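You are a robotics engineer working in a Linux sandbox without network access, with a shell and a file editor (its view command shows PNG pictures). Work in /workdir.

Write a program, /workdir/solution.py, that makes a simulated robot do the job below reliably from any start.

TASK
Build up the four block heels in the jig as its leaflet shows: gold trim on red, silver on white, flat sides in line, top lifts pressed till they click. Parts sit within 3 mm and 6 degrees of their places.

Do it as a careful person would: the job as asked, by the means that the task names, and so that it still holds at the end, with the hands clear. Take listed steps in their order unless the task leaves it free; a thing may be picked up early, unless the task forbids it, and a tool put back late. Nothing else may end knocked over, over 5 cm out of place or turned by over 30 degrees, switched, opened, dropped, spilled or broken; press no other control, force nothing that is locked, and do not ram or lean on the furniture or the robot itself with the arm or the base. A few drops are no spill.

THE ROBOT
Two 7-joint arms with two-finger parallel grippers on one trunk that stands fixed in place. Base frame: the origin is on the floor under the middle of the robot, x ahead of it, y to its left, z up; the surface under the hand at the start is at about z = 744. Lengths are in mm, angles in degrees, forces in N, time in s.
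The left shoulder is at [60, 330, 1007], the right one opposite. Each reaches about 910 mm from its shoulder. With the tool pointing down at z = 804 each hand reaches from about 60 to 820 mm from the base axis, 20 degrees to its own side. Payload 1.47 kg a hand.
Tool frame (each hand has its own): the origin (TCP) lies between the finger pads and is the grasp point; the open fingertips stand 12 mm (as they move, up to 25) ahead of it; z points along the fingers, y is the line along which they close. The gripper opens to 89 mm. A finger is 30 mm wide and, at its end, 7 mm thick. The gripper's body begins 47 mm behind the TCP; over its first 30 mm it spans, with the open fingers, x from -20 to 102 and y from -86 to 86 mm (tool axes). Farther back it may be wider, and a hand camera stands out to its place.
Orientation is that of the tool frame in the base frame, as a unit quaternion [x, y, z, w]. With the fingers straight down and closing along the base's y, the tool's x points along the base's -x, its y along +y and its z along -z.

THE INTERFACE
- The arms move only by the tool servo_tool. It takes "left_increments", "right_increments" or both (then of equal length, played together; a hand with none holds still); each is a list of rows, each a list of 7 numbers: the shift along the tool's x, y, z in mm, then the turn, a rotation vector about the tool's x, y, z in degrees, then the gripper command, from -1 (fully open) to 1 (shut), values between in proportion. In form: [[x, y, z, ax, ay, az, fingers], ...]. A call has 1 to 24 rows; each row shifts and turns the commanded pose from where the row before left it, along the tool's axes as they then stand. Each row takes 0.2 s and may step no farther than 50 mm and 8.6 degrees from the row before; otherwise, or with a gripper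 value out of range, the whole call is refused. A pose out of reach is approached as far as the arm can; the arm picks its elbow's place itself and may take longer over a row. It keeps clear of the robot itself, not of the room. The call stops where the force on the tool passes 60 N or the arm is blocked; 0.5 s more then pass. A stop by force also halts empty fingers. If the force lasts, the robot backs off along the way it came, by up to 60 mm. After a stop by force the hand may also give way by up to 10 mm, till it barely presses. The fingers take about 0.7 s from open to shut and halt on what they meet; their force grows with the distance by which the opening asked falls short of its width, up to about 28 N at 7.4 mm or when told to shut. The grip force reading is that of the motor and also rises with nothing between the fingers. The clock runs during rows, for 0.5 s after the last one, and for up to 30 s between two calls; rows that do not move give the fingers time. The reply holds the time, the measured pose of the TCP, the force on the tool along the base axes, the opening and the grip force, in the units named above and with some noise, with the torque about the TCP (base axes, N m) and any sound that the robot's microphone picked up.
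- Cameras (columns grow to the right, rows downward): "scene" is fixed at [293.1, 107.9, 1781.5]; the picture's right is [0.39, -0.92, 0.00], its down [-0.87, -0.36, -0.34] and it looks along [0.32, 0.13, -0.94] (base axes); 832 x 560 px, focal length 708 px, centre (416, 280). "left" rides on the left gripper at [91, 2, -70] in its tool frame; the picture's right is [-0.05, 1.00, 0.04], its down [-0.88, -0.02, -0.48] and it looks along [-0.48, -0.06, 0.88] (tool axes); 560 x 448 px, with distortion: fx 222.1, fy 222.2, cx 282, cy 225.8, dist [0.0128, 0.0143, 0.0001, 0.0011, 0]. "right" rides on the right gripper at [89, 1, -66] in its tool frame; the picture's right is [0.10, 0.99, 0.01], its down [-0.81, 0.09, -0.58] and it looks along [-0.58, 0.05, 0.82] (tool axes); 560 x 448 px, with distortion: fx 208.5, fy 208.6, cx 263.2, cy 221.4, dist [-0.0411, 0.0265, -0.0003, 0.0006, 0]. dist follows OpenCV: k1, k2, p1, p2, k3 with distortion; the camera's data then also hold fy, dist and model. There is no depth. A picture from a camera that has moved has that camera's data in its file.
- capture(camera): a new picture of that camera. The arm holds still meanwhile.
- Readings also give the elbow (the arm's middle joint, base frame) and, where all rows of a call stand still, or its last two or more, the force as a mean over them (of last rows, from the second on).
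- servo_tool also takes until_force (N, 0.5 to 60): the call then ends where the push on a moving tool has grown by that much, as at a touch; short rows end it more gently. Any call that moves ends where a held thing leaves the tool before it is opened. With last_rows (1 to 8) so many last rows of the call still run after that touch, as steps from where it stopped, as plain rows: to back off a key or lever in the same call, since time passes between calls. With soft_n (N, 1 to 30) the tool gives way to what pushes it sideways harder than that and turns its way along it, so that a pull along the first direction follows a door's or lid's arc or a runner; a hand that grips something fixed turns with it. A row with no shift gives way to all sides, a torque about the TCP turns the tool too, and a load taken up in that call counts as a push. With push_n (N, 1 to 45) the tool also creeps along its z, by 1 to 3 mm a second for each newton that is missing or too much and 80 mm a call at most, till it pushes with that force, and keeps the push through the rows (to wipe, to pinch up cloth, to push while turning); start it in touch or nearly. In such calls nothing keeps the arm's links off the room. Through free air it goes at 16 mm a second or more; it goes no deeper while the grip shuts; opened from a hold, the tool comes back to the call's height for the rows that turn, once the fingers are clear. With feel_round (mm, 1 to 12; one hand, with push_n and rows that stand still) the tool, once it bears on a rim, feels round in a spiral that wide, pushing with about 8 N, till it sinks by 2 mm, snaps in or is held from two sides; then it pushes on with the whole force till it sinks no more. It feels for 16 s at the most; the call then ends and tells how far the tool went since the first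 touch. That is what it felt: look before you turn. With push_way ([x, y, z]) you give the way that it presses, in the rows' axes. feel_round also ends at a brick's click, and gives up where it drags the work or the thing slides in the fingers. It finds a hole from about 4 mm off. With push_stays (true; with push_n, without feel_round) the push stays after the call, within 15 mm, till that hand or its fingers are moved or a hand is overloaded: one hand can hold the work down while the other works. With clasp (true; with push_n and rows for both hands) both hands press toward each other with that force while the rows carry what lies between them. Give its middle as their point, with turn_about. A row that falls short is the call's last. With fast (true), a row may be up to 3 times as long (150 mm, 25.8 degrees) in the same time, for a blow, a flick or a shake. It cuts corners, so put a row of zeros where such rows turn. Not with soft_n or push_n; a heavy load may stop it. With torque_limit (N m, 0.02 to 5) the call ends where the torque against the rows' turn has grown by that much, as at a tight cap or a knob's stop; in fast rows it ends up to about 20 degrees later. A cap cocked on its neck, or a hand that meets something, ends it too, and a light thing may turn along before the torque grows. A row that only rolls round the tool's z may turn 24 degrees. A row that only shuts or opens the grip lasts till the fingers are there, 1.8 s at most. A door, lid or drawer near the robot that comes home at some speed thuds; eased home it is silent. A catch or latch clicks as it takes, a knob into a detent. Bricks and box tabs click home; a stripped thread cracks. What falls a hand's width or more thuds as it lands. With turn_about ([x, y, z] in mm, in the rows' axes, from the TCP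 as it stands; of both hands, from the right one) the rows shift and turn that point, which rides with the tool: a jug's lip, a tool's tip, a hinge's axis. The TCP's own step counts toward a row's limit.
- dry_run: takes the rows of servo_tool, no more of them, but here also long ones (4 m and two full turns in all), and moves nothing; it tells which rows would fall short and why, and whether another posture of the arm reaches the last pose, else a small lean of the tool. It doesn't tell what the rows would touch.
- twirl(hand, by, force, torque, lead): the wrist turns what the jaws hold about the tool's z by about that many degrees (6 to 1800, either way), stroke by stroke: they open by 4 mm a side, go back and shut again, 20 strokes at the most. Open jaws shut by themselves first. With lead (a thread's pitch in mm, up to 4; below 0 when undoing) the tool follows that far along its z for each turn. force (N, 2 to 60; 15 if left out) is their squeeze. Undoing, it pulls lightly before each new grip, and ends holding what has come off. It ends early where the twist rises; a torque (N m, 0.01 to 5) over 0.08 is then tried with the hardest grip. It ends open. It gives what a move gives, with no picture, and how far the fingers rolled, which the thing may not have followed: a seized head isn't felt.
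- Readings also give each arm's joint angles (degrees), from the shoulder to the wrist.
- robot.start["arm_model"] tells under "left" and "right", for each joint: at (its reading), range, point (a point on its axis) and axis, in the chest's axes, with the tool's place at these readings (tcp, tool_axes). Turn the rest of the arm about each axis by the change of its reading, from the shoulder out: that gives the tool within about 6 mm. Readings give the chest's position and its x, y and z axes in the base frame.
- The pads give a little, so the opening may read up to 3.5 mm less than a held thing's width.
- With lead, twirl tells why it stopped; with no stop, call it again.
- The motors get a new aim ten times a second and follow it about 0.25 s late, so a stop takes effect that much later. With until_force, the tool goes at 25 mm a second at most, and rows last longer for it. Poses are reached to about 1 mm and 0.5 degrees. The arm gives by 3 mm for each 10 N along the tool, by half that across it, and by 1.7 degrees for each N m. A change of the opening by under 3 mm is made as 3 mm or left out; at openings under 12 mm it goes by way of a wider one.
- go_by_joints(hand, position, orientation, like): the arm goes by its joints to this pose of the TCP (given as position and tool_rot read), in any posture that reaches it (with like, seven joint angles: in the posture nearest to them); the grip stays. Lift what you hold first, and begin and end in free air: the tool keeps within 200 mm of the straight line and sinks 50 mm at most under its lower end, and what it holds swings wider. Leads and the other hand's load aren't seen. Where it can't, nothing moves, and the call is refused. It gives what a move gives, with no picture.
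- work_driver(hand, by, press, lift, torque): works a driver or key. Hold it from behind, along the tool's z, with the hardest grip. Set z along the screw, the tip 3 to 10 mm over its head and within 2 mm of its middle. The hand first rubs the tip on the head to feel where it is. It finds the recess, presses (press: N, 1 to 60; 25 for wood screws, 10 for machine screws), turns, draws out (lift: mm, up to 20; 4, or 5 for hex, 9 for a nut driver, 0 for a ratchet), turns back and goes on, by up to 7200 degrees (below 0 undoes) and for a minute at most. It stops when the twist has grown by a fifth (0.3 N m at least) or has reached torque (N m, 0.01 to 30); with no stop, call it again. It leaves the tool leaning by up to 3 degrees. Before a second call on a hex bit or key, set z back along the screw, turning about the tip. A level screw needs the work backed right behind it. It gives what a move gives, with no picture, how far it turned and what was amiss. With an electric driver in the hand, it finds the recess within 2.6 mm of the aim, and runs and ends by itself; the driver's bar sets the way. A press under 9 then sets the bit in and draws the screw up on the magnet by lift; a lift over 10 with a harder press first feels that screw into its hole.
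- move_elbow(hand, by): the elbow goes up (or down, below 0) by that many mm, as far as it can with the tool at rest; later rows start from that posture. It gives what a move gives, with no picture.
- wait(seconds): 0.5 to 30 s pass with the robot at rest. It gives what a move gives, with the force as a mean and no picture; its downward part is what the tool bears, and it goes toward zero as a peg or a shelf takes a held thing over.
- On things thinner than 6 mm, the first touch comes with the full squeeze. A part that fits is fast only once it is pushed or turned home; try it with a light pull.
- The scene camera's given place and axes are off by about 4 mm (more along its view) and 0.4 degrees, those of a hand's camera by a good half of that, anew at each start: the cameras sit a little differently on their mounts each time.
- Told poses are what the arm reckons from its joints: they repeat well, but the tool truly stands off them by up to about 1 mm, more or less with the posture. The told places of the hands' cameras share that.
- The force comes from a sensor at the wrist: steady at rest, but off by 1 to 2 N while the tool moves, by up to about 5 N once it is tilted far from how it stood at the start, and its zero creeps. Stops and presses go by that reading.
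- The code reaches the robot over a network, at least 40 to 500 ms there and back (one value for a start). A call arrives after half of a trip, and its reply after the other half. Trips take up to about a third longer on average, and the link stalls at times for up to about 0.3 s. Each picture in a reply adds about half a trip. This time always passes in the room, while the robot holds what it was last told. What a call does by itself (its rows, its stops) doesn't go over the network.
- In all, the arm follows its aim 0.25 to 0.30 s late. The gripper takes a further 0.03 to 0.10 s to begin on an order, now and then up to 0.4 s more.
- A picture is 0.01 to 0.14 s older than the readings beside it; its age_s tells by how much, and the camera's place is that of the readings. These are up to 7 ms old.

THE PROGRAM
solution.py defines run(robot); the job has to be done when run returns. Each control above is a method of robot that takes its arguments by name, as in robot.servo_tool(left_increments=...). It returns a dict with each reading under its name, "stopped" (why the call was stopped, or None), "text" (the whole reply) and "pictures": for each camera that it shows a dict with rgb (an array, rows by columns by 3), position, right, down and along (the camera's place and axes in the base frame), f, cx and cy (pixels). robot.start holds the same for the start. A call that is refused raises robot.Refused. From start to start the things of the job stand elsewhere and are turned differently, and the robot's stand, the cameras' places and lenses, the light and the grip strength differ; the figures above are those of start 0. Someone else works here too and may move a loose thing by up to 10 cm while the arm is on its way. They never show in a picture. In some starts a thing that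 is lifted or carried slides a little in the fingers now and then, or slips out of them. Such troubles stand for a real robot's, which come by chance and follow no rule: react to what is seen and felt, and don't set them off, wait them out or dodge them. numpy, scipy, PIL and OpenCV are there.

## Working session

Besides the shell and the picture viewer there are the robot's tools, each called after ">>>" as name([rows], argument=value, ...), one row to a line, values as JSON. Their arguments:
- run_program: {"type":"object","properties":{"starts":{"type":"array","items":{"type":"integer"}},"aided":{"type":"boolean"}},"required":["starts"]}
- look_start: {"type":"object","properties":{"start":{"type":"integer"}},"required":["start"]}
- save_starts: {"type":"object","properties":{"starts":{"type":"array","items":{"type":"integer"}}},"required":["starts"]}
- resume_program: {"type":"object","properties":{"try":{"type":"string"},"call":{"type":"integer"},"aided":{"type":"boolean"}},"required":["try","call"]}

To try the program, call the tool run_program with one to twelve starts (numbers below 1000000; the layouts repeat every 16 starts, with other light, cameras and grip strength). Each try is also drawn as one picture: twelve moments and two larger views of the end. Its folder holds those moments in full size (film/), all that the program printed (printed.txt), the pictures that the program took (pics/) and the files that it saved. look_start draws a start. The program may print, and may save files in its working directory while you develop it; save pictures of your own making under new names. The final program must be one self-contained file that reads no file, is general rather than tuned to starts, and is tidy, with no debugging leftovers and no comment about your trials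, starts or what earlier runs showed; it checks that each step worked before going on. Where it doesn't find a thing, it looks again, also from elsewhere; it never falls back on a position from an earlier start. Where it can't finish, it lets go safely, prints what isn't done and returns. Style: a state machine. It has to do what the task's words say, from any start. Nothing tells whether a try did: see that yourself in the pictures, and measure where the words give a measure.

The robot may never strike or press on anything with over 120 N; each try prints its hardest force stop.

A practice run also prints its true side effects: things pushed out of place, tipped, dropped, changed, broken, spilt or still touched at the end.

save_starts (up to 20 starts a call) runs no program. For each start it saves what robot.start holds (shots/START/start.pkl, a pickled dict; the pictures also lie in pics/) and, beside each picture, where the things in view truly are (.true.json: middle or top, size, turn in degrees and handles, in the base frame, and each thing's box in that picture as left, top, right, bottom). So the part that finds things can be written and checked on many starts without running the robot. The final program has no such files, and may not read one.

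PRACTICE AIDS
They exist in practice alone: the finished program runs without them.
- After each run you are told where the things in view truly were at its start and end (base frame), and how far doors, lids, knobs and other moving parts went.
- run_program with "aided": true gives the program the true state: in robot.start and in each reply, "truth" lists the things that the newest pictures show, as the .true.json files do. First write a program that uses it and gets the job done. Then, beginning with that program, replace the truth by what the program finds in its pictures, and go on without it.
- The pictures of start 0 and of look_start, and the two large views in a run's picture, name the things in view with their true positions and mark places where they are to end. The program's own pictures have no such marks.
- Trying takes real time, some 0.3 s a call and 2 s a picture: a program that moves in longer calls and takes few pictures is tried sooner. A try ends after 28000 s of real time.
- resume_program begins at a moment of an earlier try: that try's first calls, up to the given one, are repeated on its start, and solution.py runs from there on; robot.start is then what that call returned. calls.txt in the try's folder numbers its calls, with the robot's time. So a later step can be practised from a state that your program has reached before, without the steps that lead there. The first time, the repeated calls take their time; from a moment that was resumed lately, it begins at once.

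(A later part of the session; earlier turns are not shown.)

View /workdir/v/a.png

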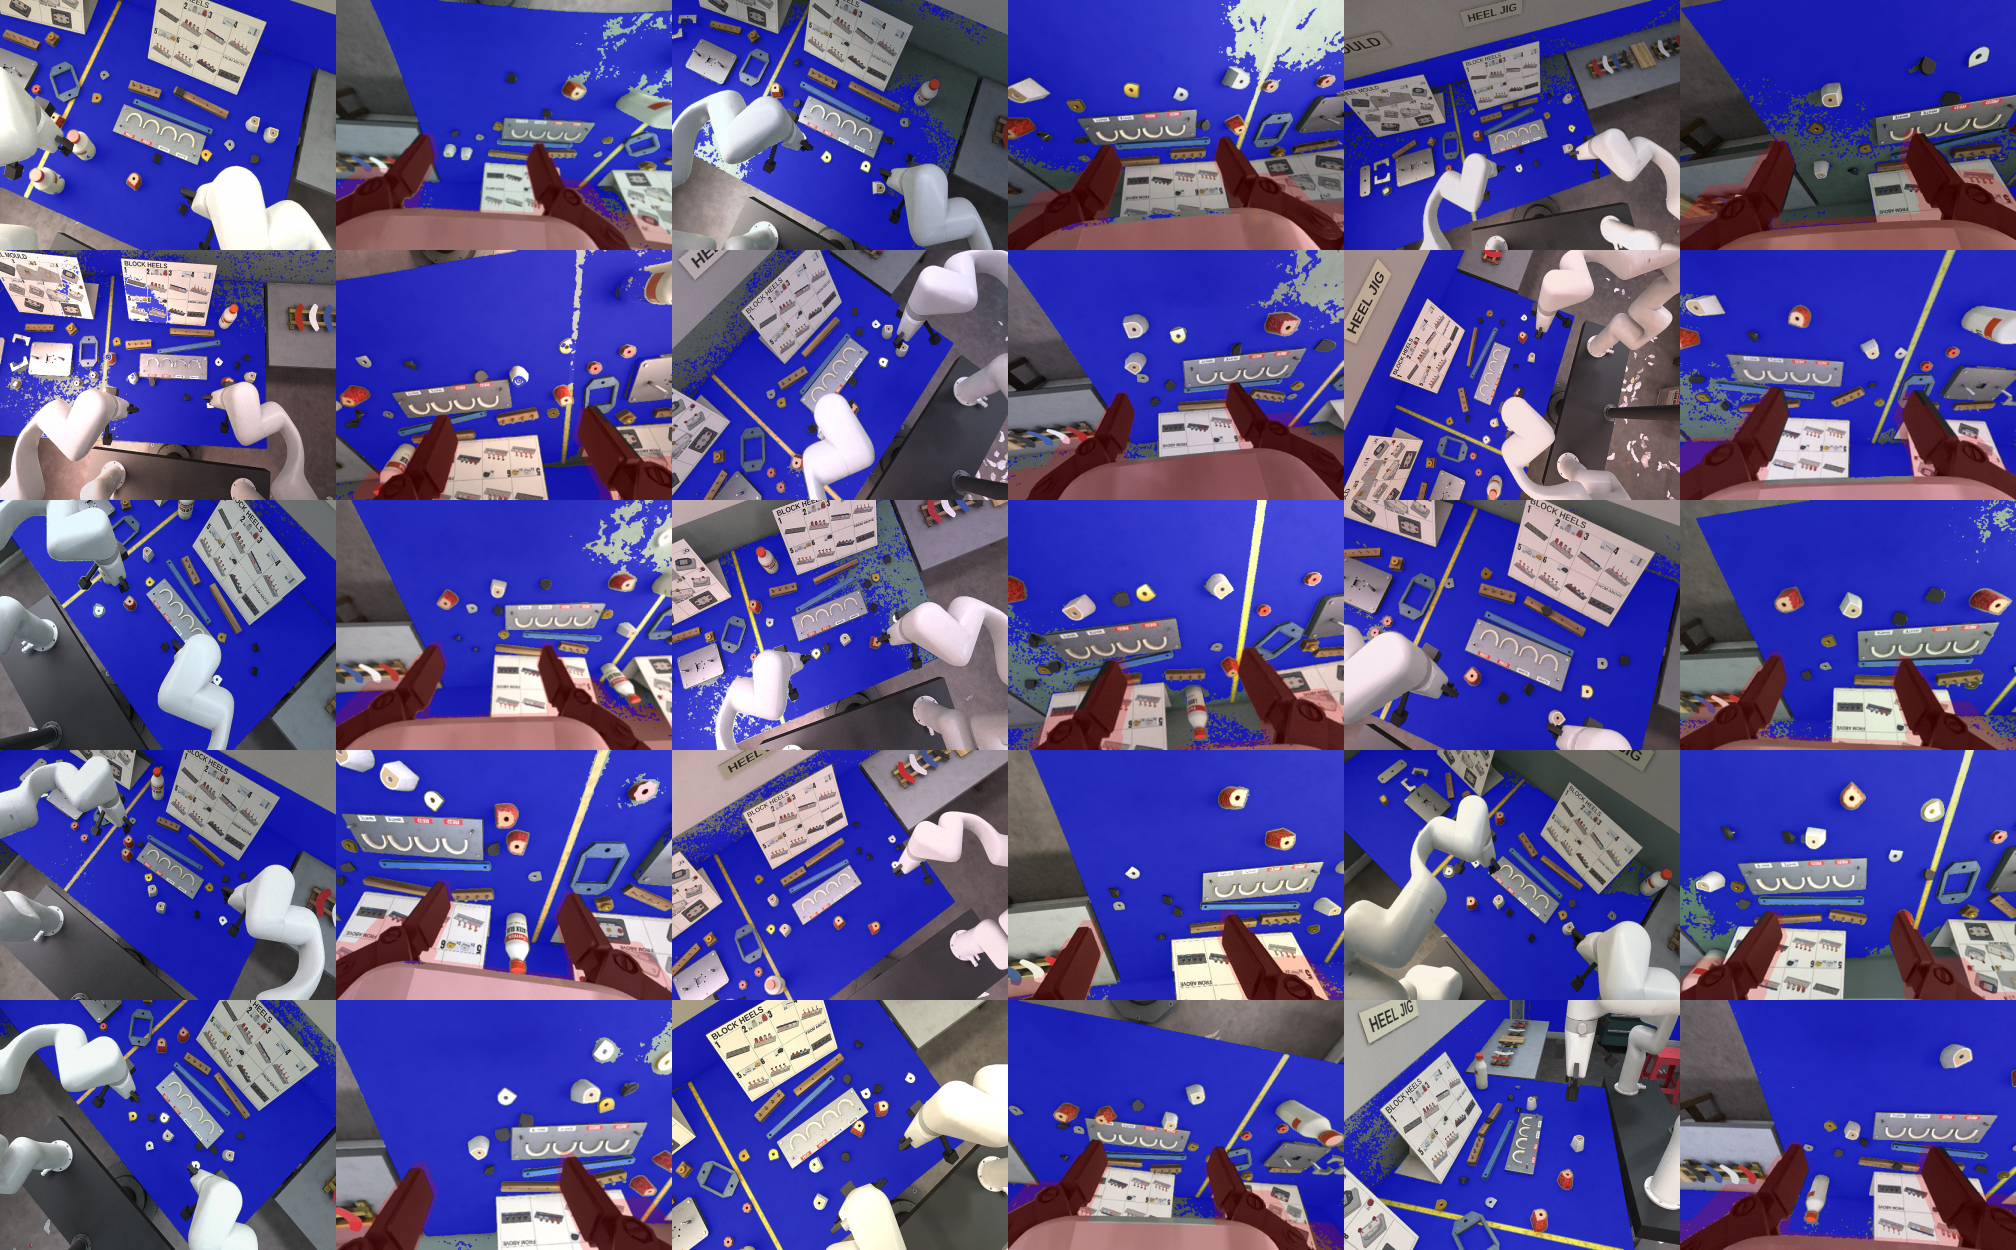

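```bash
cd /workdir && ls && wc -l src/*.py && cat src/00_head.py src/10_view.py src/15_hand.py
```

```text
dev
dv.py
ld.py
mont.py
pics
runs
shots
solution.py
src
start0
t.py
up.py
v
   92 src/00_head.py
  122 src/10_view.py
   39 src/15_hand.py
   90 src/20_shape.py
   63 src/25_parts.py
   71 src/30_fit.py
  152 src/40_arm.py
  629 total
"""Build up four block heels in their jig, as its leaflet shows.

The order is: heels into the nests, keeper bar onto its pins, tubes into the
heels, trim plates over the tubes, top lifts pressed in till they click.
Lengths are in mm, angles in degrees, forces in N.  A pose is a 4 x 4 matrix.
"""
import functools
import itertools
import math

import cv2
import numpy as np
from scipy import ndimage
from scipy.spatial import ConvexHull
from scipy.spatial.transform import Rotation

X, Y, Z = np.eye(3)


# ------------------------------------------------------------------ poses

def unit(v):
    v = np.asarray(v, float)
    return v / np.maximum(np.linalg.norm(v, axis=-1, keepdims=True), 1e-9)


def norm(v):
    return float(np.linalg.norm(v))


def shift(x=0.0, y=0.0, z=0.0):
    pose = np.eye(4)
    pose[:3, 3] = x, y, z
    return pose


def turn(vector):
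    """The pose that turns by a rotation vector."""
    pose = np.eye(4)
    pose[:3, :3] = cv2.Rodrigues(np.radians(np.asarray(vector, float)))[0]
    return pose


def turn_of(pose):
    return Rotation.from_matrix(pose[:3, :3]).as_rotvec(degrees=True)


def inverse(pose):
    result = np.eye(4)
    result[:3, :3] = pose[:3, :3].T
    result[:3, 3] = -pose[:3, 3] @ pose[:3, :3]
    return result


def carry(pose, points):
    return np.asarray(points) @ pose[:3, :3].T + pose[:3, 3]


def place_of(pose):
    return pose[:3, 3]


def moved_to(pose, point):
    result = pose.copy()
    result[:3, 3] = point
    return result


def upright(point, yaw):
    return shift(*point) @ turn(Z * yaw)


def bearing(v):
    return math.degrees(math.atan2(v[1], v[0]))


def yaw_of(pose):
    return bearing(pose[:3, 0])


def angle_between(a, b):
    return math.degrees(math.acos(np.clip(unit(a) @ unit(b), -1, 1)))


def tilt_of(pose):
    return angle_between(pose[:3, 2], Z)


def wrap(angle):
    return (angle + 180) % 360 - 180


# --------------------------------------------------------------- pictures

def sample(image, pixels):
    """The image's values at an array of (column, row) places."""
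    flat = np.asarray(pixels, np.float32).reshape(-1, 2)
    padded = np.zeros((-(-max(len(flat), 1) // 512) * 512, 2), np.float32)
    padded[:len(flat)] = flat
    values = cv2.remap(image, padded.reshape(-1, 512, 2), None, cv2.INTER_LINEAR,
                       borderMode=cv2.BORDER_REPLICATE)
    values = values.reshape((len(padded),) + image.shape[2:])[:len(flat)]
    return values.reshape(np.shape(pixels)[:-1] + image.shape[2:])


def tint_of(rgb):
    """A colour without its brightness: the logarithms of green to red and of green to blue."""
    level = np.log(np.asarray(rgb, np.float32) + 4)
    return level[..., 1:2] - level[..., ::2]


class View:
    """A picture with its camera, corrected by that camera's mounting error."""

    def __init__(self, picture, mount_error):
        self.rgb = np.ascontiguousarray(picture["rgb"], np.float32)
        self.smooth = cv2.GaussianBlur(self.rgb, (0, 0), 0.6)
        self.told = shift(*picture["position"])
        axes = np.column_stack([picture[name] for name in ("right", "down", "along")])
        self.told[:3, :3] = Rotation.from_matrix(axes).as_matrix()
        self.mount_error = mount_error
        self.focal = np.array([picture["f"], picture.get("fy", picture["f"])])
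        self.middle = np.array([picture["cx"], picture["cy"]])
        self.distortion = picture.get("dist", np.zeros(5))
        self.size = np.array(self.rgb.shape[1::-1])
        self.unhidden = np.ones(self.rgb.shape[:2], np.float32)
        self.neutral = tint_of(np.percentile(self.smooth[::2, ::2], 99, axis=(0, 1)))
        self.tool = None

    @property
    def pose(self):
        return self.told @ shift(*self.mount_error[:3]) @ turn(self.mount_error[3:])

    @property
    def eye(self):
        return place_of(self.pose)

    def distort(self, flat):
        k1, k2, p1, p2, k3 = self.distortion
        x, y = flat[..., 0], flat[..., 1]
        r2 = np.minimum(x * x + y * y, 5.0)
        radial = 1 + r2 * (k1 + r2 * (k2 + r2 * k3))
        return np.stack([x * radial + 2 * p1 * x * y + p2 * (r2 + 2 * x * x),
                         y * radial + 2 * p2 * x * y + p1 * (r2 + 2 * y * y)], -1)

    def project(self, points):
        local = carry(inverse(self.pose), points)
        flat = np.clip(local[..., :2] / np.maximum(local[..., 2:], 1e-3), -9, 9)
        return self.distort(flat) * self.focal + self.middle

    def ray(self, pixels):
        seen = (np.asarray(pixels, float) - self.middle) / self.focal
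        flat = seen.copy()
        for _ in range(20):
            flat += 0.6 * (seen - self.distort(flat))
        local = np.concatenate([flat, np.ones_like(flat[..., :1])], -1)
        return unit(local) @ self.pose[:3, :3].T

    def on_level(self, pixels, z):
        ray = self.ray(pixels)
        return self.eye + ray * (z - self.eye[2]) / np.minimum(ray[..., 2:], -1e-3)

    def shows(self, pixels, border=2):
        inside = np.all((pixels > border) & (pixels < self.size - 1 - border), -1)
        return inside & (sample(self.unhidden, pixels) > 0.5)

    def cover(self, clouds, grow=0):
        """The mask of what convex point clouds cover in the picture."""
        mask = np.zeros(self.unhidden.shape, np.uint8)
        for cloud in clouds:
            ahead = cloud[carry(inverse(self.pose), cloud)[:, 2] > 15]
            if len(ahead) > 2:
                hull = cv2.convexHull(np.round(16 * self.project(ahead)).astype(np.int32))
                cv2.fillConvexPoly(mask, hull, 1, shift=4)
        if grow:
            disc = cv2.getStructuringElement(cv2.MORPH_ELLIPSE, (2 * abs(grow) + 1,) * 2)
            mask = cv2.dilate(mask, disc) if grow > 0 else cv2.erode(mask, disc)
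        return mask > 0

    def mask_hand(self, tool, gap):
        """Leave out what the hand hides, and take its grey fingers as the neutral colour."""
        fingers, body = ([carry(tool, box_points([box], 12)) for box in boxes]
                         for boxes in (finger_boxes(gap), body_boxes(gap)))
        self.tool = tool
        self.unhidden[self.cover(fingers, 1) | self.cover(body, 6)] = 0
        self.neutral = tint_of(self.rgb[self.cover(fingers, -6)].mean(0))

    def light(self):
        return self.smooth.mean(2)

    def tint(self):
        return tint_of(cv2.GaussianBlur(self.rgb, (0, 0), 0.9)) - self.neutral

    def mat_colour(self):
        """The tint and the brightness of the green bench mat in this picture."""
        green = self.tint.min(2)[::4, ::4]
        lit = (self.unhidden > 0)[::4, ::4] & (self.light[::4, ::4] > 35)
        chosen = lit & (green >= np.percentile(green[lit], 75))
        return np.median(self.tint[::4, ::4][chosen], 0), np.median(self.light[::4, ::4][chosen])

    def mat(self):
        """1 where the picture surely shows the bare mat."""
        tint, light = self.mat_colour
        along = self.tint @ tint / (tint @ tint)
        across = self.tint @ unit(tint[::-1] * [1, -1])
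        bare = ((along > 0.55) & (along < 2.2) & (np.abs(across) < 0.04 + 0.22 * norm(tint))
                & (self.light > 0.42 * light))
        return bare.astype(np.float32)


# --------------------------------------------------------- the hand's bulk

FULL_GAP = 88.8
FINGER_HALF_WIDTH = 15.0


def tip_reach(gap):
    """How far the fingertips stand ahead of the TCP at an opening."""
    return float(np.interp(gap, (0, 17, 33.6, 44.4, 55.7, 66.5, 78, FULL_GAP),
                           (25.0, 25.2, 24.7, 23.7, 22.1, 19.8, 16.6, 12.2)))


def finger_boxes(gap):
    """The (x, y, z) ranges that the fingers fill, in the tool's frame."""
    tip, pad = tip_reach(gap), gap / 2
    one = [((-15.5, 15.5), (pad, pad + 7), (tip - 15, tip)),
           ((-16, 16), (pad, pad + 9.5), (tip - 42, tip - 15))]
    return one + [(x, (-y[1], -y[0]), z) for x, y, z in one]


def body_boxes(gap):
    tip, pad = tip_reach(gap), gap / 2
    one = [((-18, 18), (pad + 1, pad + 22), (tip - 58, tip - 40)),
           ((-18, 18), (pad + 5, min(pad + 50, 87)), (-88, tip - 56))]
    return one + [(x, (-y[1], -y[0]), z) for x, y, z in one] + [
        ((-20, 20), (-52, 52), (-66, -47)), ((-50, 32), (-56, 56), (-120, -64)),
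        ((-40, 40), (-66, 66), (-165, -120))]


def box_points(boxes, spacing):
    """Points spread over the surfaces of boxes."""
    clouds = []
    for box in boxes:
        lines = [np.linspace(low, high, 2 + int((high - low) / spacing)) for low, high in box]
        cloud = np.stack(np.meshgrid(*lines), -1).reshape(-1, 3)
        clouds.append(cloud[np.any(np.isclose(cloud[:, :, None], box), (1, 2))])
    return np.vstack(clouds)
```

```bash
cd /workdir && cat src/20_shape.py src/25_parts.py src/30_fit.py src/40_arm.py
```

```text
# ----------------------------------------------------------------- shapes

def circle(radius, z, x=0.0, y=0.0, corners=20):
    angles = np.arange(corners) * 2 * math.pi / corners
    return np.column_stack([x + radius * np.cos(angles), y + radius * np.sin(angles),
                            np.full(corners, z)])


def rectangle(x0, x1, y0, y1, z):
    return np.array([[x0, y0, z], [x1, y0, z], [x1, y1, z], [x0, y1, z]], float)


def d_outline(flat, corner, middle, side, back, z, corners=17):
    """A heel's outline round its bore: flat side toward -x, round back toward +x."""
    angles = np.linspace(-math.pi / 2, math.pi / 2, corners)
    arc = np.column_stack([middle + (back - middle) * np.cos(angles), side * np.sin(angles),
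                           np.full(corners, z)])
    return np.vstack([[-flat, -corner, z], arc, [-flat, corner, z]])


class Shape:
    """Convex bodies and surface marks, with points along all of their edges."""

    def __init__(self, scale=1.0, spacing=2.5):
        self.scale, self.spacing = scale, spacing
        self.bodies, self.planes = [], []
        self.edges = np.zeros((0, 5, 3))

    def add_edge(self, a, b, one, other, widths=(99.0, 99.0)):
        """An edge between two faces, given by their normals and their widths."""
        count = max(1, round(norm(b - a) / self.spacing))
        rows = np.empty((count, 5, 3))
        rows[:, 0] = a + np.outer((np.arange(count) + 0.5) / count, b - a)
        sharp = one is other or one @ other < 0.7
        rows[:, 1:] = unit(b - a), one, other, (*widths, sharp)
        self.edges = np.concatenate([self.edges, rows])

    def add_body(self, low, high, edges=("low", "high", "side")):
        """The solid between two anticlockwise outlines."""
        low, high = low * self.scale, high * self.scale
        self.bodies.append(np.vstack([low, high]))
        planes = ConvexHull(self.bodies[-1]).equations
        self.planes.append(np.unique(planes.round(4), axis=0))
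        sides = unit(np.cross(np.roll(low, -1, 0) - low, high - low))
        height, width = high[0, 2] - low[0, 2], np.ptp(high[:, :2], axis=0).min()
        for i, side in enumerate(sides):
            j = (i + 1) % len(sides)
            if "low" in edges:
                self.add_edge(low[i], low[j], -Z, side, (width, height))
            if "high" in edges:
                self.add_edge(high[i], high[j], Z, side, (width, height))
            if "side" in edges:
                self.add_edge(low[i], high[i], sides[i - 1], side, (width, width))
        return self

    def add_mark(self, outline, normal=Z, closed=True):
        outline = outline * self.scale
        for a, b in zip(outline if closed else outline[:-1], np.roll(outline, -1, 0)):
            self.add_edge(a, b, normal, normal)
        return self

    @property
    def corners(self):
        return np.vstack(self.bodies)

    def hides(self, points, eye, margin=-0.15):
        """Which points (in the shape's frame) lie behind one of its bodies."""
        hidden = np.zeros(len(points), bool)
        for planes in self.planes:
            depth = points @ planes[:, :3].T + planes[:, 3] - margin
            slope = (eye - points) @ planes[:, :3].T
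            cut = -depth / np.where(np.abs(slope) < 1e-9, 1e-9, slope)
            enter = np.where(slope < 0, cut, 0).max(1, initial=0)
            leave = np.where(slope >= 0, cut, 1).min(1, initial=1)
            hidden |= enter < leave
        return hidden

    def edges_seen(self, eye, focal):
        """The indices of the edge points that show as edges from the eye."""
        points, _, one, other, facts = self.edges.transpose(1, 0, 2)
        sight = eye - points
        sight *= focal / (sight * sight).sum(1, keepdims=True)
        first = (one * sight).sum(1) * facts[:, 0]
        second = (other * sight).sum(1) * facts[:, 1]
        outline = (first > 0) != (second > 0)
        crease = (facts[:, 2] > 0) & (np.minimum(first, second) > 2.5)
        seen = np.flatnonzero(outline | crease)
        return seen[~self.hides(points[seen], eye)]


# ---------------------------------------- the kit's measures, before scaling

JIG_THICKNESS = 11.9
NEST_PITCH = 69.87
PIN_X, PIN_Y, PIN_HEIGHT = -33.13, 147.5, 19.0
LABEL_X = (-58.9, -45.2)
KEEPER_LENGTH, KEEPER_WIDTH, KEEPER_HEIGHT = 318.7, 17.3, 12.6
HEEL_FOOT, HEEL_TOP, HEEL_HEIGHT = 22.6, 16.75, 44.0
TUBE_RADIUS, TUBE_BORE, TUBE_LENGTH = 3.75, 1.8, 34.7
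TRIM_RADIUS, TRIM_HEIGHT = 16.55, 7.9
LIFT_HEIGHT, LIFT_PIN, LIFT_TILT = 7.9, 11.4, 36.5


def jig_shape(scale):
    shape = Shape(scale, spacing=4)
    shape.add_body(rectangle(-59.6, 47.5, -169.2, 169.2, -JIG_THICKNESS),
                   rectangle(-58.9, 46.8, -168.5, 168.5, 0), ["high"])
    for y in np.arange(-1.5, 2) * NEST_PITCH:
        shape.add_mark(rectangle(*LABEL_X, y - 21.35, y + 21.35, 0), closed=False)
        inner, outer = (d_outline(12, r, 0, r, r - 0.3, 7.8, 9) + Y * y for r in (25.2, 30.35))
        shape.add_mark(np.vstack([outer, inner[::-1]]))
    for y in (-PIN_Y, PIN_Y):
        shape.add_body(circle(3.65, 0, PIN_X, y), circle(3.65, PIN_HEIGHT - 1.5, PIN_X, y),
                       ["low", "side"])
        shape.add_mark(circle(2.3, PIN_HEIGHT, PIN_X, y, 10))
    return shape


def keeper_shape(scale):
    shape = Shape(scale, spacing=3)
    x, end, foot = KEEPER_WIDTH / 2, KEEPER_LENGTH / 2, 135.9
    for y0, y1, z, edges in ((-end, end, 3.4, "high"), (-foot, foot, 3.4, "low"),
                             (-end, -foot, 0, "low"), (foot, end, 0, "low")):
        shape.add_body(rectangle(-x, x, y0, y1, z), rectangle(-x, x, y0, y1, KEEPER_HEIGHT),
                       [edges])
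    for y in (-PIN_Y, PIN_Y):
        shape.add_mark(circle(3.9, KEEPER_HEIGHT, 0, y))
    return shape


def heel_shape(scale):
    foot = d_outline(22.75, 21.45, 0, HEEL_FOOT, 22.45, 0)
    top = d_outline(16.6, 15.9, 0, HEEL_TOP, HEEL_TOP, HEEL_HEIGHT)
    return Shape(scale).add_body(foot, top).add_mark(circle(4.45, HEEL_HEIGHT))


def tube_shape(scale):
    shape = Shape(scale).add_body(circle(TUBE_RADIUS, 0), circle(TUBE_RADIUS, TUBE_LENGTH))
    return shape.add_mark(circle(TUBE_BORE, TUBE_LENGTH, corners=12))


def trim_shape(scale):
    low, high = (d_outline(TRIM_RADIUS, 15.8, 0, TRIM_RADIUS, TRIM_RADIUS, z)
                 for z in (0, TRIM_HEIGHT))
    return Shape(scale).add_body(low, high).add_mark(circle(4.95, TRIM_HEIGHT))


def lift_shape(scale):
    low, high = (d_outline(16.5, 15.5, 0, 16.2, 16.2, z) for z in (0, LIFT_HEIGHT))
    pin = (circle(1.5, z, corners=12) for z in (-LIFT_PIN, 0))
    return Shape(scale).add_body(low, high).add_body(*pin, [])


# ---------------------------------------------- fitting shapes to pictures

def edge_pixels(view, shape, pose, screens=()):
    """A shape's visible edge points: their indices, pixels and normals in the picture."""
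    eye = view.eye
    seen = shape.edges_seen(carry(inverse(pose), eye), view.focal[0])
    points = carry(pose, shape.edges[seen, 0])
    pixels = view.project(points)
    run = view.project(points + shape.edges[seen, 1] @ pose[:3, :3].T) - pixels
    keep = view.shows(pixels)
    keep &= np.linalg.norm(run, axis=1) > 0.3 * view.focal[0] / norm(place_of(pose) - eye)
    for other, other_pose in screens:
        back = inverse(other_pose)
        keep &= ~other.hides(carry(back, points), carry(back, eye), margin=0.8)
    return seen[keep], pixels[keep], unit(run[keep, ::-1] * [1, -1])


def find_edges(view, pixels, normals, reach):
    """How far along its normal each point's edge lies, and how clear that edge is."""
    offsets = np.arange(-reach - 1.5, reach + 1.6, 0.5)
    line = pixels[:, None] + offsets[:, None] * normals[:, None]
    along = (normals[:, ::-1] * [1, -1])[:, None]
    profile = sum(sample(view.smooth, line + k * along) for k in (-1, 0, 1)) / 3
    slope = np.linalg.norm(profile[:, 2:] - profile[:, :-2], axis=2)
    before, here, after = slope[:, :-2], slope[:, 1:-1], slope[:, 2:]
    offsets = offsets[2:-2]
    merit = np.sqrt(here) * np.exp(-0.5 * (offsets / reach) ** 2)
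    merit *= (here >= before) & (here > after)
    rows, best = np.arange(len(pixels)), merit.argmax(1)
    before, here, after = before[rows, best], here[rows, best], after[rows, best]
    fine = 0.25 * (after - before) / np.maximum(2 * here - before - after, 1e-6)
    clearness = np.clip((here - 3) / 9, 0, 1) * (merit[rows, best] > 0)
    return offsets[best] + np.clip(fine, -0.5, 0.5), clearness


def adjust(sightings, values, leeway, reaches=(5, 3, 2, 2), screens=()):
    """Adjust values till the shapes' edges lie on the pictures' edges.

    sightings(values) lists (view, shape, pose); leeway tells how far each value may be
    off.  Returns the values, and for each sighting the share of its edges that matched.
    """
    first, leeway = np.array(values, float), np.asarray(leeway, float)
    values, shares = first.copy(), []
    for reach in reaches:
        matches = []
        for view, shape, pose in sightings(values):
            seen, pixels, normals = edge_pixels(view, shape, pose, screens)
            matches.append((seen, pixels, normals, *find_edges(view, pixels, normals, reach)))

        def travel(trial):
            return np.concatenate([
                ((view.project(carry(pose, shape.edges[seen, 0])) - pixels) * normals).sum(1)
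                for (view, shape, pose), (seen, pixels, normals, _, _)
                in zip(sightings(trial), matches)])

        slopes = np.column_stack([travel(values + step) / 1e-5 for step in np.diag(leeway) * 1e-5])
        wanted = np.concatenate([match[3] for match in matches])
        clearness = np.concatenate([match[4] for match in matches])
        step = np.zeros(len(values))
        for width in np.geomspace(reach, 0.25 * reach, 5):
            weights = clearness / (1 + ((wanted - slopes @ step) / width) ** 2) ** 2
            step = np.linalg.solve((slopes.T * weights) @ slopes + np.eye(len(values)),
                                   slopes.T @ (weights * wanted) - (values - first) / leeway)
        values += step * leeway
        matched = (np.abs(wanted - slopes @ step) < 1.0) * np.minimum(2 * clearness, 1)
        ends = np.cumsum([len(match[0]) for match in matches])[:-1]
        shares = [part.mean() if len(part) > 7 else np.nan for part in np.split(matched, ends)]
    sightings(values)
    return values, np.array(shares)


# ------------------------------------------------------------------- arms

TOOL_DOWN = np.diag([1.0, -1.0, -1.0, 1.0])


class Trouble(Exception):
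    """A step did not work out."""


class Arm:
    """One arm with its gripper and camera; readings is shared by both arms."""

    def __init__(self, robot, side, readings):
        self.robot, self.side, self.readings = robot, side, readings
        self.model = robot.start["arm_model"][side]
        self.chest = np.array(robot.start["chest position"])
        points, axes, tool = self.chain(np.zeros(7))
        self.shoulder, self.sense = points[1], np.sign(axes[0][2])
        self.upper_arm, self.forearm = (points[3] - points[1])[::2], (points[5] - points[3])[::2]
        self.wrist_offset, self.hand_length = np.abs(place_of(tool) - points[5])[::2]
        self.mount_error = np.zeros(6)
        self.camera = inverse(self.pose) @ View(robot.start["pictures"][side], np.zeros(6)).pose
        self.aim, self.grip = self.pose, -1.0

    @property
    def pose(self):
        pose = shift(*self.readings[self.side + "_position"])
        pose[:3, :3] = Rotation.from_quat(self.readings[self.side + "_tool_rot"]).as_matrix()
        return pose

    @property
    def gap(self):
        return self.readings[self.side + "_finger_gap"]

    @property
    def force(self):
        return np.array(self.readings[self.side + "_force"])

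    @property
    def joints(self):
        return np.array(self.readings[self.side + "_joint angles"])

    def chain(self, joints):
        """The joints' points and axes, and the tool's pose, at these joint angles."""
        motion, points, axes = shift(*self.chest), [], []
        for angle, at, point, axis in zip(joints, *map(self.model.get, ("at", "point", "axis"))):
            points.append(carry(motion, point))
            axes.append(motion[:3, :3] @ axis)
            pivot = shift(*point)
            motion = motion @ pivot @ turn(unit(axis) * (angle - at)) @ inverse(pivot)
        tool = shift(*self.model["tcp"])
        tool[:3, :3] = np.transpose(self.model["tool_axes"])
        return np.array(points), np.array(axes), motion @ tool

    def posture(self, pose):
        """Elbow-up joint angles for a pose, and how much farther the arm could stretch."""
        down = pose[:3, 2]
        neck = place_of(pose) - self.hand_length * down - self.shoulder
        upper, fore = norm(self.upper_arm), norm(self.forearm)
        along = unit(neck * [1, 1, 0])
        for _ in range(8):
            outward = unit(along - down * (along @ down))
            wrist = neck - self.wrist_offset * outward
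            span, swing = norm(wrist), math.atan2(wrist[1], wrist[0])
            slope = math.acos(wrist[2] / span)
            near, far = (math.acos(max(-1, min(1, (a * a + span * span - b * b) / (2 * a * span))))
                         for a, b in ((upper, fore), (fore, upper)))
            shoulder = slope - near - math.atan2(*self.upper_arm)
            pitch = slope + far - math.atan2(*self.forearm)
            along = np.array([math.sin(pitch) * math.cos(swing),
                              math.sin(pitch) * math.sin(swing), math.cos(pitch)])
        across = np.array([-math.sin(swing), math.cos(swing), 0])
        hinge = unit(np.cross(along, down))
        roll = math.atan2(np.cross(across, hinge) @ along, across @ hinge)
        spin = math.atan2(-outward @ pose[:3, 1], outward @ pose[:3, 0])
        joints = np.degrees([swing, shoulder, 0, pitch - shoulder, roll,
                             math.acos(along @ down), spin])
        joints[::2] *= self.sense
        return joints, upper + fore - span

    def reaches(self, pose, spare=14):
        joints, stretch = self.posture(pose)
        return (stretch > spare and abs(joints[6]) < 168 and abs(joints[4]) < 100
                and 14 < joints[5] < 150 and joints[3] < 160)

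    def azimuth(self, point):
        return bearing(point[:2] - self.shoulder[:2])

    def call(self, control, **arguments):
        reply = getattr(self.robot, control)(**arguments)
        self.readings.update(reply)
        return reply

    def rows(self, rows, **options):
        rows = [[*map(float, row), self.grip] for row in rows]
        return self.call("servo_tool", **{self.side + "_increments": rows}, **options)

    def swing(self, pose):
        """Go to a pose by the joints, with the elbow up."""
        try:
            reply = self.call("go_by_joints", hand=self.side, position=place_of(pose).tolist(),
                              orientation=Rotation.from_matrix(pose[:3, :3]).as_quat().tolist(),
                              like=self.posture(pose)[0].tolist())
        except self.robot.Refused as refusal:
            raise Trouble(f"the {self.side} arm finds no way: {refusal}") from refusal
        self.aim = pose
        if reply["stopped"] or norm(place_of(self.pose) - place_of(pose)) > 8:
            self.aim = self.pose
            raise Trouble(f"the {self.side} arm was stopped on its way")

    def slide(self, pose, stride=30.0, pause=0, **options):
        """Go to a pose along a straight line; returns the last reply."""
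        start = self.aim
        way, twist = place_of(pose) - place_of(start), turn_of(inverse(start) @ pose)
        count = max(1, math.ceil(norm(way) / stride), math.ceil(norm(twist) / 7))
        rows = [[*(way / count) @ (start @ turn(twist * k / count))[:3, :3], *twist / count]
                for k in range(count)] + [[0] * 6] * pause
        self.aim = pose
        for first in range(0, len(rows), 24):
            reply = self.rows(rows[first:first + 24], **options)
            if reply["stopped"]:
                gone = (place_of(self.pose) - place_of(start)) @ unit(way)
                self.aim = moved_to(start, place_of(start) + gone * unit(way))
                if norm(twist) > 0.5 or norm(place_of(self.aim) - place_of(self.pose)) > 3:
                    self.aim = self.pose
                break
        return reply

    def nudge(self, way, **options):
        return self.slide(shift(*way) @ self.aim, **options)

    def settle(self, pose, within=0.3, turned=0.4):
        """Creep till the measured pose lies right over the one wanted."""
        for _ in range(6):
            miss = place_of(pose) - place_of(self.pose)
            twist = turn_of(inverse(self.pose) @ pose)
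            if norm(miss * [1, 1, 0.4]) < within and norm(twist) < turned:
                break
            self.rows([[*0.7 * miss @ pose[:3, :3], *0.7 * twist * (norm(twist) > turned / 2)],
                       [0] * 6])
        self.aim = pose

    def open_to(self, gap):
        self.grip = float(np.clip(1 - 2 * gap / FULL_GAP, -1, 1))
        return self.rows([[0] * 6] * 2)

    def picture(self):
        view = View(self.robot.capture(camera=self.side)["pictures"][self.side], self.mount_error)
        view.mask_hand(self.pose, self.gap)
        return view
```

```bash
cd /workdir && cat dev/log.py dev/exp2.py dv.py ld.py mont.py up.py; ls dev runs
```

```text
import pickle, time
np.set_printoptions(precision=2, suppress=True, linewidth=170)
class Logged:
    def __init__(s, robot, verbose=False):
        s._r=robot; s.start=robot.start; s.Refused=robot.Refused; s.n=0; s.last=dict(robot.start); s.tag=''; s.verbose=verbose
        s.f=open('log.txt','w'); s.truth=robot.start.get('truth')
        for c in ('left','right','scene'):
            if c not in s.start['pictures']: s.start['pictures'][c]=robot.capture(camera=c)['pictures'][c]; s.n+=1
        pickle.dump({k:v for k,v in robot.start.items()},open('start.pkl','wb'))
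    def note(s,*a):
        print('#',*a,file=s.f,flush=True)
    def __getattr__(s,name):
        def call(**kw):
            o=getattr(s._r,name)(**kw); s.n+=1
            if 'truth' in o: s.truth=o['truth']
            if name=='capture':
                d=dict(o); d['last']={k:v for k,v in s.last.items() if k not in('pictures','text','truth','arm_model')}
                pickle.dump(d,open(f"cap{s.n:04d}_{kw['camera']}_{s.tag}.pkl",'wb')); print(s.n,'capture',kw['camera'],s.tag,file=s.f,flush=True)
            elif name!='dry_run':
                s.last.update(o); h=kw.get('hand') or ('right' if 'right_increments' in kw else 'left')
                rows=kw.get(h+'_increments'); opt={k:v for k,v in kw.items() if 'increments' not in k and k not in('hand','position','orientation','like')}
                extra=[l for l in o['text'].split('\n') if not l.startswith(('left','right','time','chest'))]
                print(s.n,o['time'],name[:5],h[0],np.sum(rows,0)[:3] if rows else '',opt or '','p',o[h+'_position'],'F',o[h+'_force'],'gap',o[h+'_finger_gap'],o[h+'_gripper_force'],' | '.join(e.replace('the force on the tool changed by as much as was asked; the commanded pose now lies on the row\'s line, as far along as the tool got','touch') for e in extra),file=s.f,flush=True)
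            return o
        return call
def run(robot):
    robot=Logged(robot); rd=dict(robot.start); L=Arm(robot,'left',rd); R=Arm(robot,'right',rd)
    J=upright([598.46,265.54,756.0],2.29); T=744.3
    def grasp(yaw,tipz,w): return shift(0,0,tipz+tip_reach(w))@turn(Z*yaw)@TOOL_DOWN
    def up(z=880): L.slide(moved_to(L.aim,[*place_of(L.aim)[:2],z]))
    def over(P,z=880): L.swing(moved_to(P,[*place_of(P)[:2],z]))
    def snap(t): robot.tag=t; L.picture()
    def pick(P,G,w,t):
        robot.note('pick',t,L.posture(P@G)); L.open_to(w+14); over(P@G); L.slide(shift(0,0,25)@P@G); snap(t+'0'); L.slide(P@G,stride=8); L.settle(P@G); snap(t+'1'); L.open_to(0); snap(t+'2'); up(); snap(t+'3')
    def truth(n): robot.note([(t['centre'],t['yaw'],t['tilt'],t['foot_top_z']) for t in robot.truth if n in t['name']])
    def place(P,G,w,t,hover,f=4,deep=3):
        robot.note('place',t,place_of(P@G),L.posture(P@G)); over(P@G,890); L.slide(shift(0,0,hover)@P@G); L.settle(shift(0,0,hover)@P@G,turned=.15); snap(t+'4')
        L.nudge([0,0,-hover-deep],stride=3,until_force=f); snap(t+'5'); truth(t); L.open_to(w+8); snap(t+'6'); up(890); snap(t+'7'); truth(t)
    N=J@shift(0,0.5*NEST_PITCH,0)
    L.grip=1-2*L.gap/88.8
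    G=grasp(0,2,33); over(upright([620.22,546.13,T],-70.6)@G); snap('x')
    t=[t for t in robot.truth if 'gold' in t['name'] and t['centre'][1]>400][0]
    L.mount_error[:]=[-0.66,-0.86,0.82,-0.05,0.09,0.02]
    over(upright([*t['centre'][:2],T],t['yaw']+90)@G,820); L.open_to(60); v=L.picture(); S=trim_shape(1)
    p,sh=adjust(lambda p:[(v,S,upright([p[0],p[1],T],p[2]))],[*t['centre'][:2],t['yaw']+90],[3,3,4]); robot.note(t,p,sh)
    pick(upright([p[0],p[1],T],p[2]),G,33,'gold'); place(N@shift(0,0,44),G,33,'gold',14)
    G=grasp(0,2.5,33); pick(upright([507.0,242.4,753.7],97.55)@turn(-Y*36.5),G,33,'lift'); place(N@shift(0.9,0,44+8),G,33,'lift',16,f=8,deep=1)
    L.open_to(0); P=N@shift(0,0,44+16)@grasp(0,0,0); robot.note('press',place_of(P)); L.slide(shift(0,0,15)@P); L.settle(shift(0,0,15)@P)
    L.nudge([0,0,-20],stride=2,until_force=3)
    for f in (10,20,30,40,45): L.rows([[0]*6]*8,push_n=f); truth('lift')
    print(rd['text'])
    up(); L.open_to(89); snap('end'); truth('lift')
import glob,pickle,sys,time
for _f in sorted(glob.glob('/workdir/src/*.py')): exec(compile(open(_f).read(),_f,'exec'))
from ld import *
np.set_printoptions(precision=2, suppress=True, linewidth=170)
def ortho(v,x0,x1,y0,y1,z,res):
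    xs=np.arange(x1,x0,-res);ys=np.arange(y1,y0,-res)
    P=np.stack([*np.meshgrid(xs,ys,indexing='ij'),np.full((len(xs),len(ys)),z)],-1)
    px=v.project(P); return (sample(v.rgb,px)*v.shows(px)[...,None]).astype(np.uint8)
def overlay(view,items,centre=None,r=50,size=300,screens=()):
    if centre is None: c=view.middle
    else: c=view.project(np.array(centre,float))
    x0,y0=c[0]-r,c[1]-r; k=size/(2*r)
    im=cv2.warpAffine(view.rgb,np.array([[k,0,-k*x0],[0,k,-k*y0]]),(size,size),flags=cv2.INTER_CUBIC).clip(0,255).astype(np.uint8)
    for shape,pose in items:
        _,px,_=edge_pixels(view,shape,pose,screens)
        for p in px: cv2.circle(im,(int(round((p[0]-x0)*k)),int(round((p[1]-y0)*k))),1 if k>2.5 else 0,(0,255,255),-1)
    return im
def tool(last,h):
    P=shift(*last[h+'_position']); P[:3,:3]=Rotation.from_quat(last[h+'_tool_rot']).as_matrix(); return P
def mkview(o,E=None):
    c=list(o['pictures'])[0]; v=View(pic(o),E[c] if E else np.zeros(6)); v.cam=c
    if c!='scene': v.mask_hand(tool(o['last'],c),o['last'][c+'_finger_gap'])
    return v
def startview(s,c):
    st=pickle.load(open(f'shots/{s}/start.pkl','rb')); return mkview({'pictures':{c:st['pictures'][c]},'last':st})
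def showmat(v,s=0.6):
    im=v.rgb.copy(); im[v.mat>0]=im[v.mat>0]*0.3+[0,0,150]; im[v.unhidden==0]=im[v.unhidden==0]*.8+[50,0,0]
    return cv2.resize(im.clip(0,255).astype(np.uint8),(336,250),interpolation=cv2.INTER_AREA)
import pickle,glob,numpy as np,cv2
def caps(run,tag='*'):
    return [pickle.load(open(f,'rb')) for f in sorted(glob.glob(f'runs/{run}*/cap*_{tag}.pkl'))]
def pic(o): return list(o['pictures'].values())[0]
def grid(ims,cols,out):
    h=max(i.shape[0] for i in ims);w=max(i.shape[1] for i in ims)
    M=np.zeros((h*((len(ims)+cols-1)//cols),w*cols,3),np.uint8)
    for k,i in enumerate(ims):
        if i.ndim==2: i=np.dstack([i]*3)
        M[k//cols*h:k//cols*h+i.shape[0],k%cols*w:k%cols*w+i.shape[1]]=i
    cv2.imwrite(out,M[...,::-1])
import sys
from PIL import Image, ImageDraw
def mont(files,out,cols=2,s=1.0,box=None,labels=None):
    ims=[Image.open(f).convert('RGB') for f in files]
    if box: ims=[i.crop(box) for i in ims]
    ims=[i.resize((int(i.width*s),int(i.height*s)),Image.LANCZOS) for i in ims]
    w=max(i.width for i in ims);h=max(i.height for i in ims)
    rows=(len(ims)+cols-1)//cols
    M=Image.new('RGB',(w*cols,h*rows))
    for k,i in enumerate(ims):
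        M.paste(i,((k%cols)*w,(k//cols)*h))
        ImageDraw.Draw(M).text(((k%cols)*w+3,(k//cols)*h+3),(labels[k] if labels else files[k][-34:]),fill=(255,255,0))
    M.save(out)
if __name__=='__main__':
    mont(sys.argv[4:],sys.argv[1],int(sys.argv[2]),float(sys.argv[3]))
import sys
from PIL import Image
def up(src,box,s,out):
    im=Image.open(src).convert('RGB').crop(box)
    im.resize((int(im.width*s),int(im.height*s)),Image.LANCZOS).save(out)
if __name__=='__main__':
    a=sys.argv
    up(a[1],tuple(map(int,a[2:6])),float(a[6]),a[7])
dev:
base0.py
exp1.py
exp2.py
kin0.py
log.py
measure_fingers.py
measure_jig.py
measure_parts.py

runs:
002_start1
003_start0
006_start0
007_start0
008_start0
009_start0
010_start0
```

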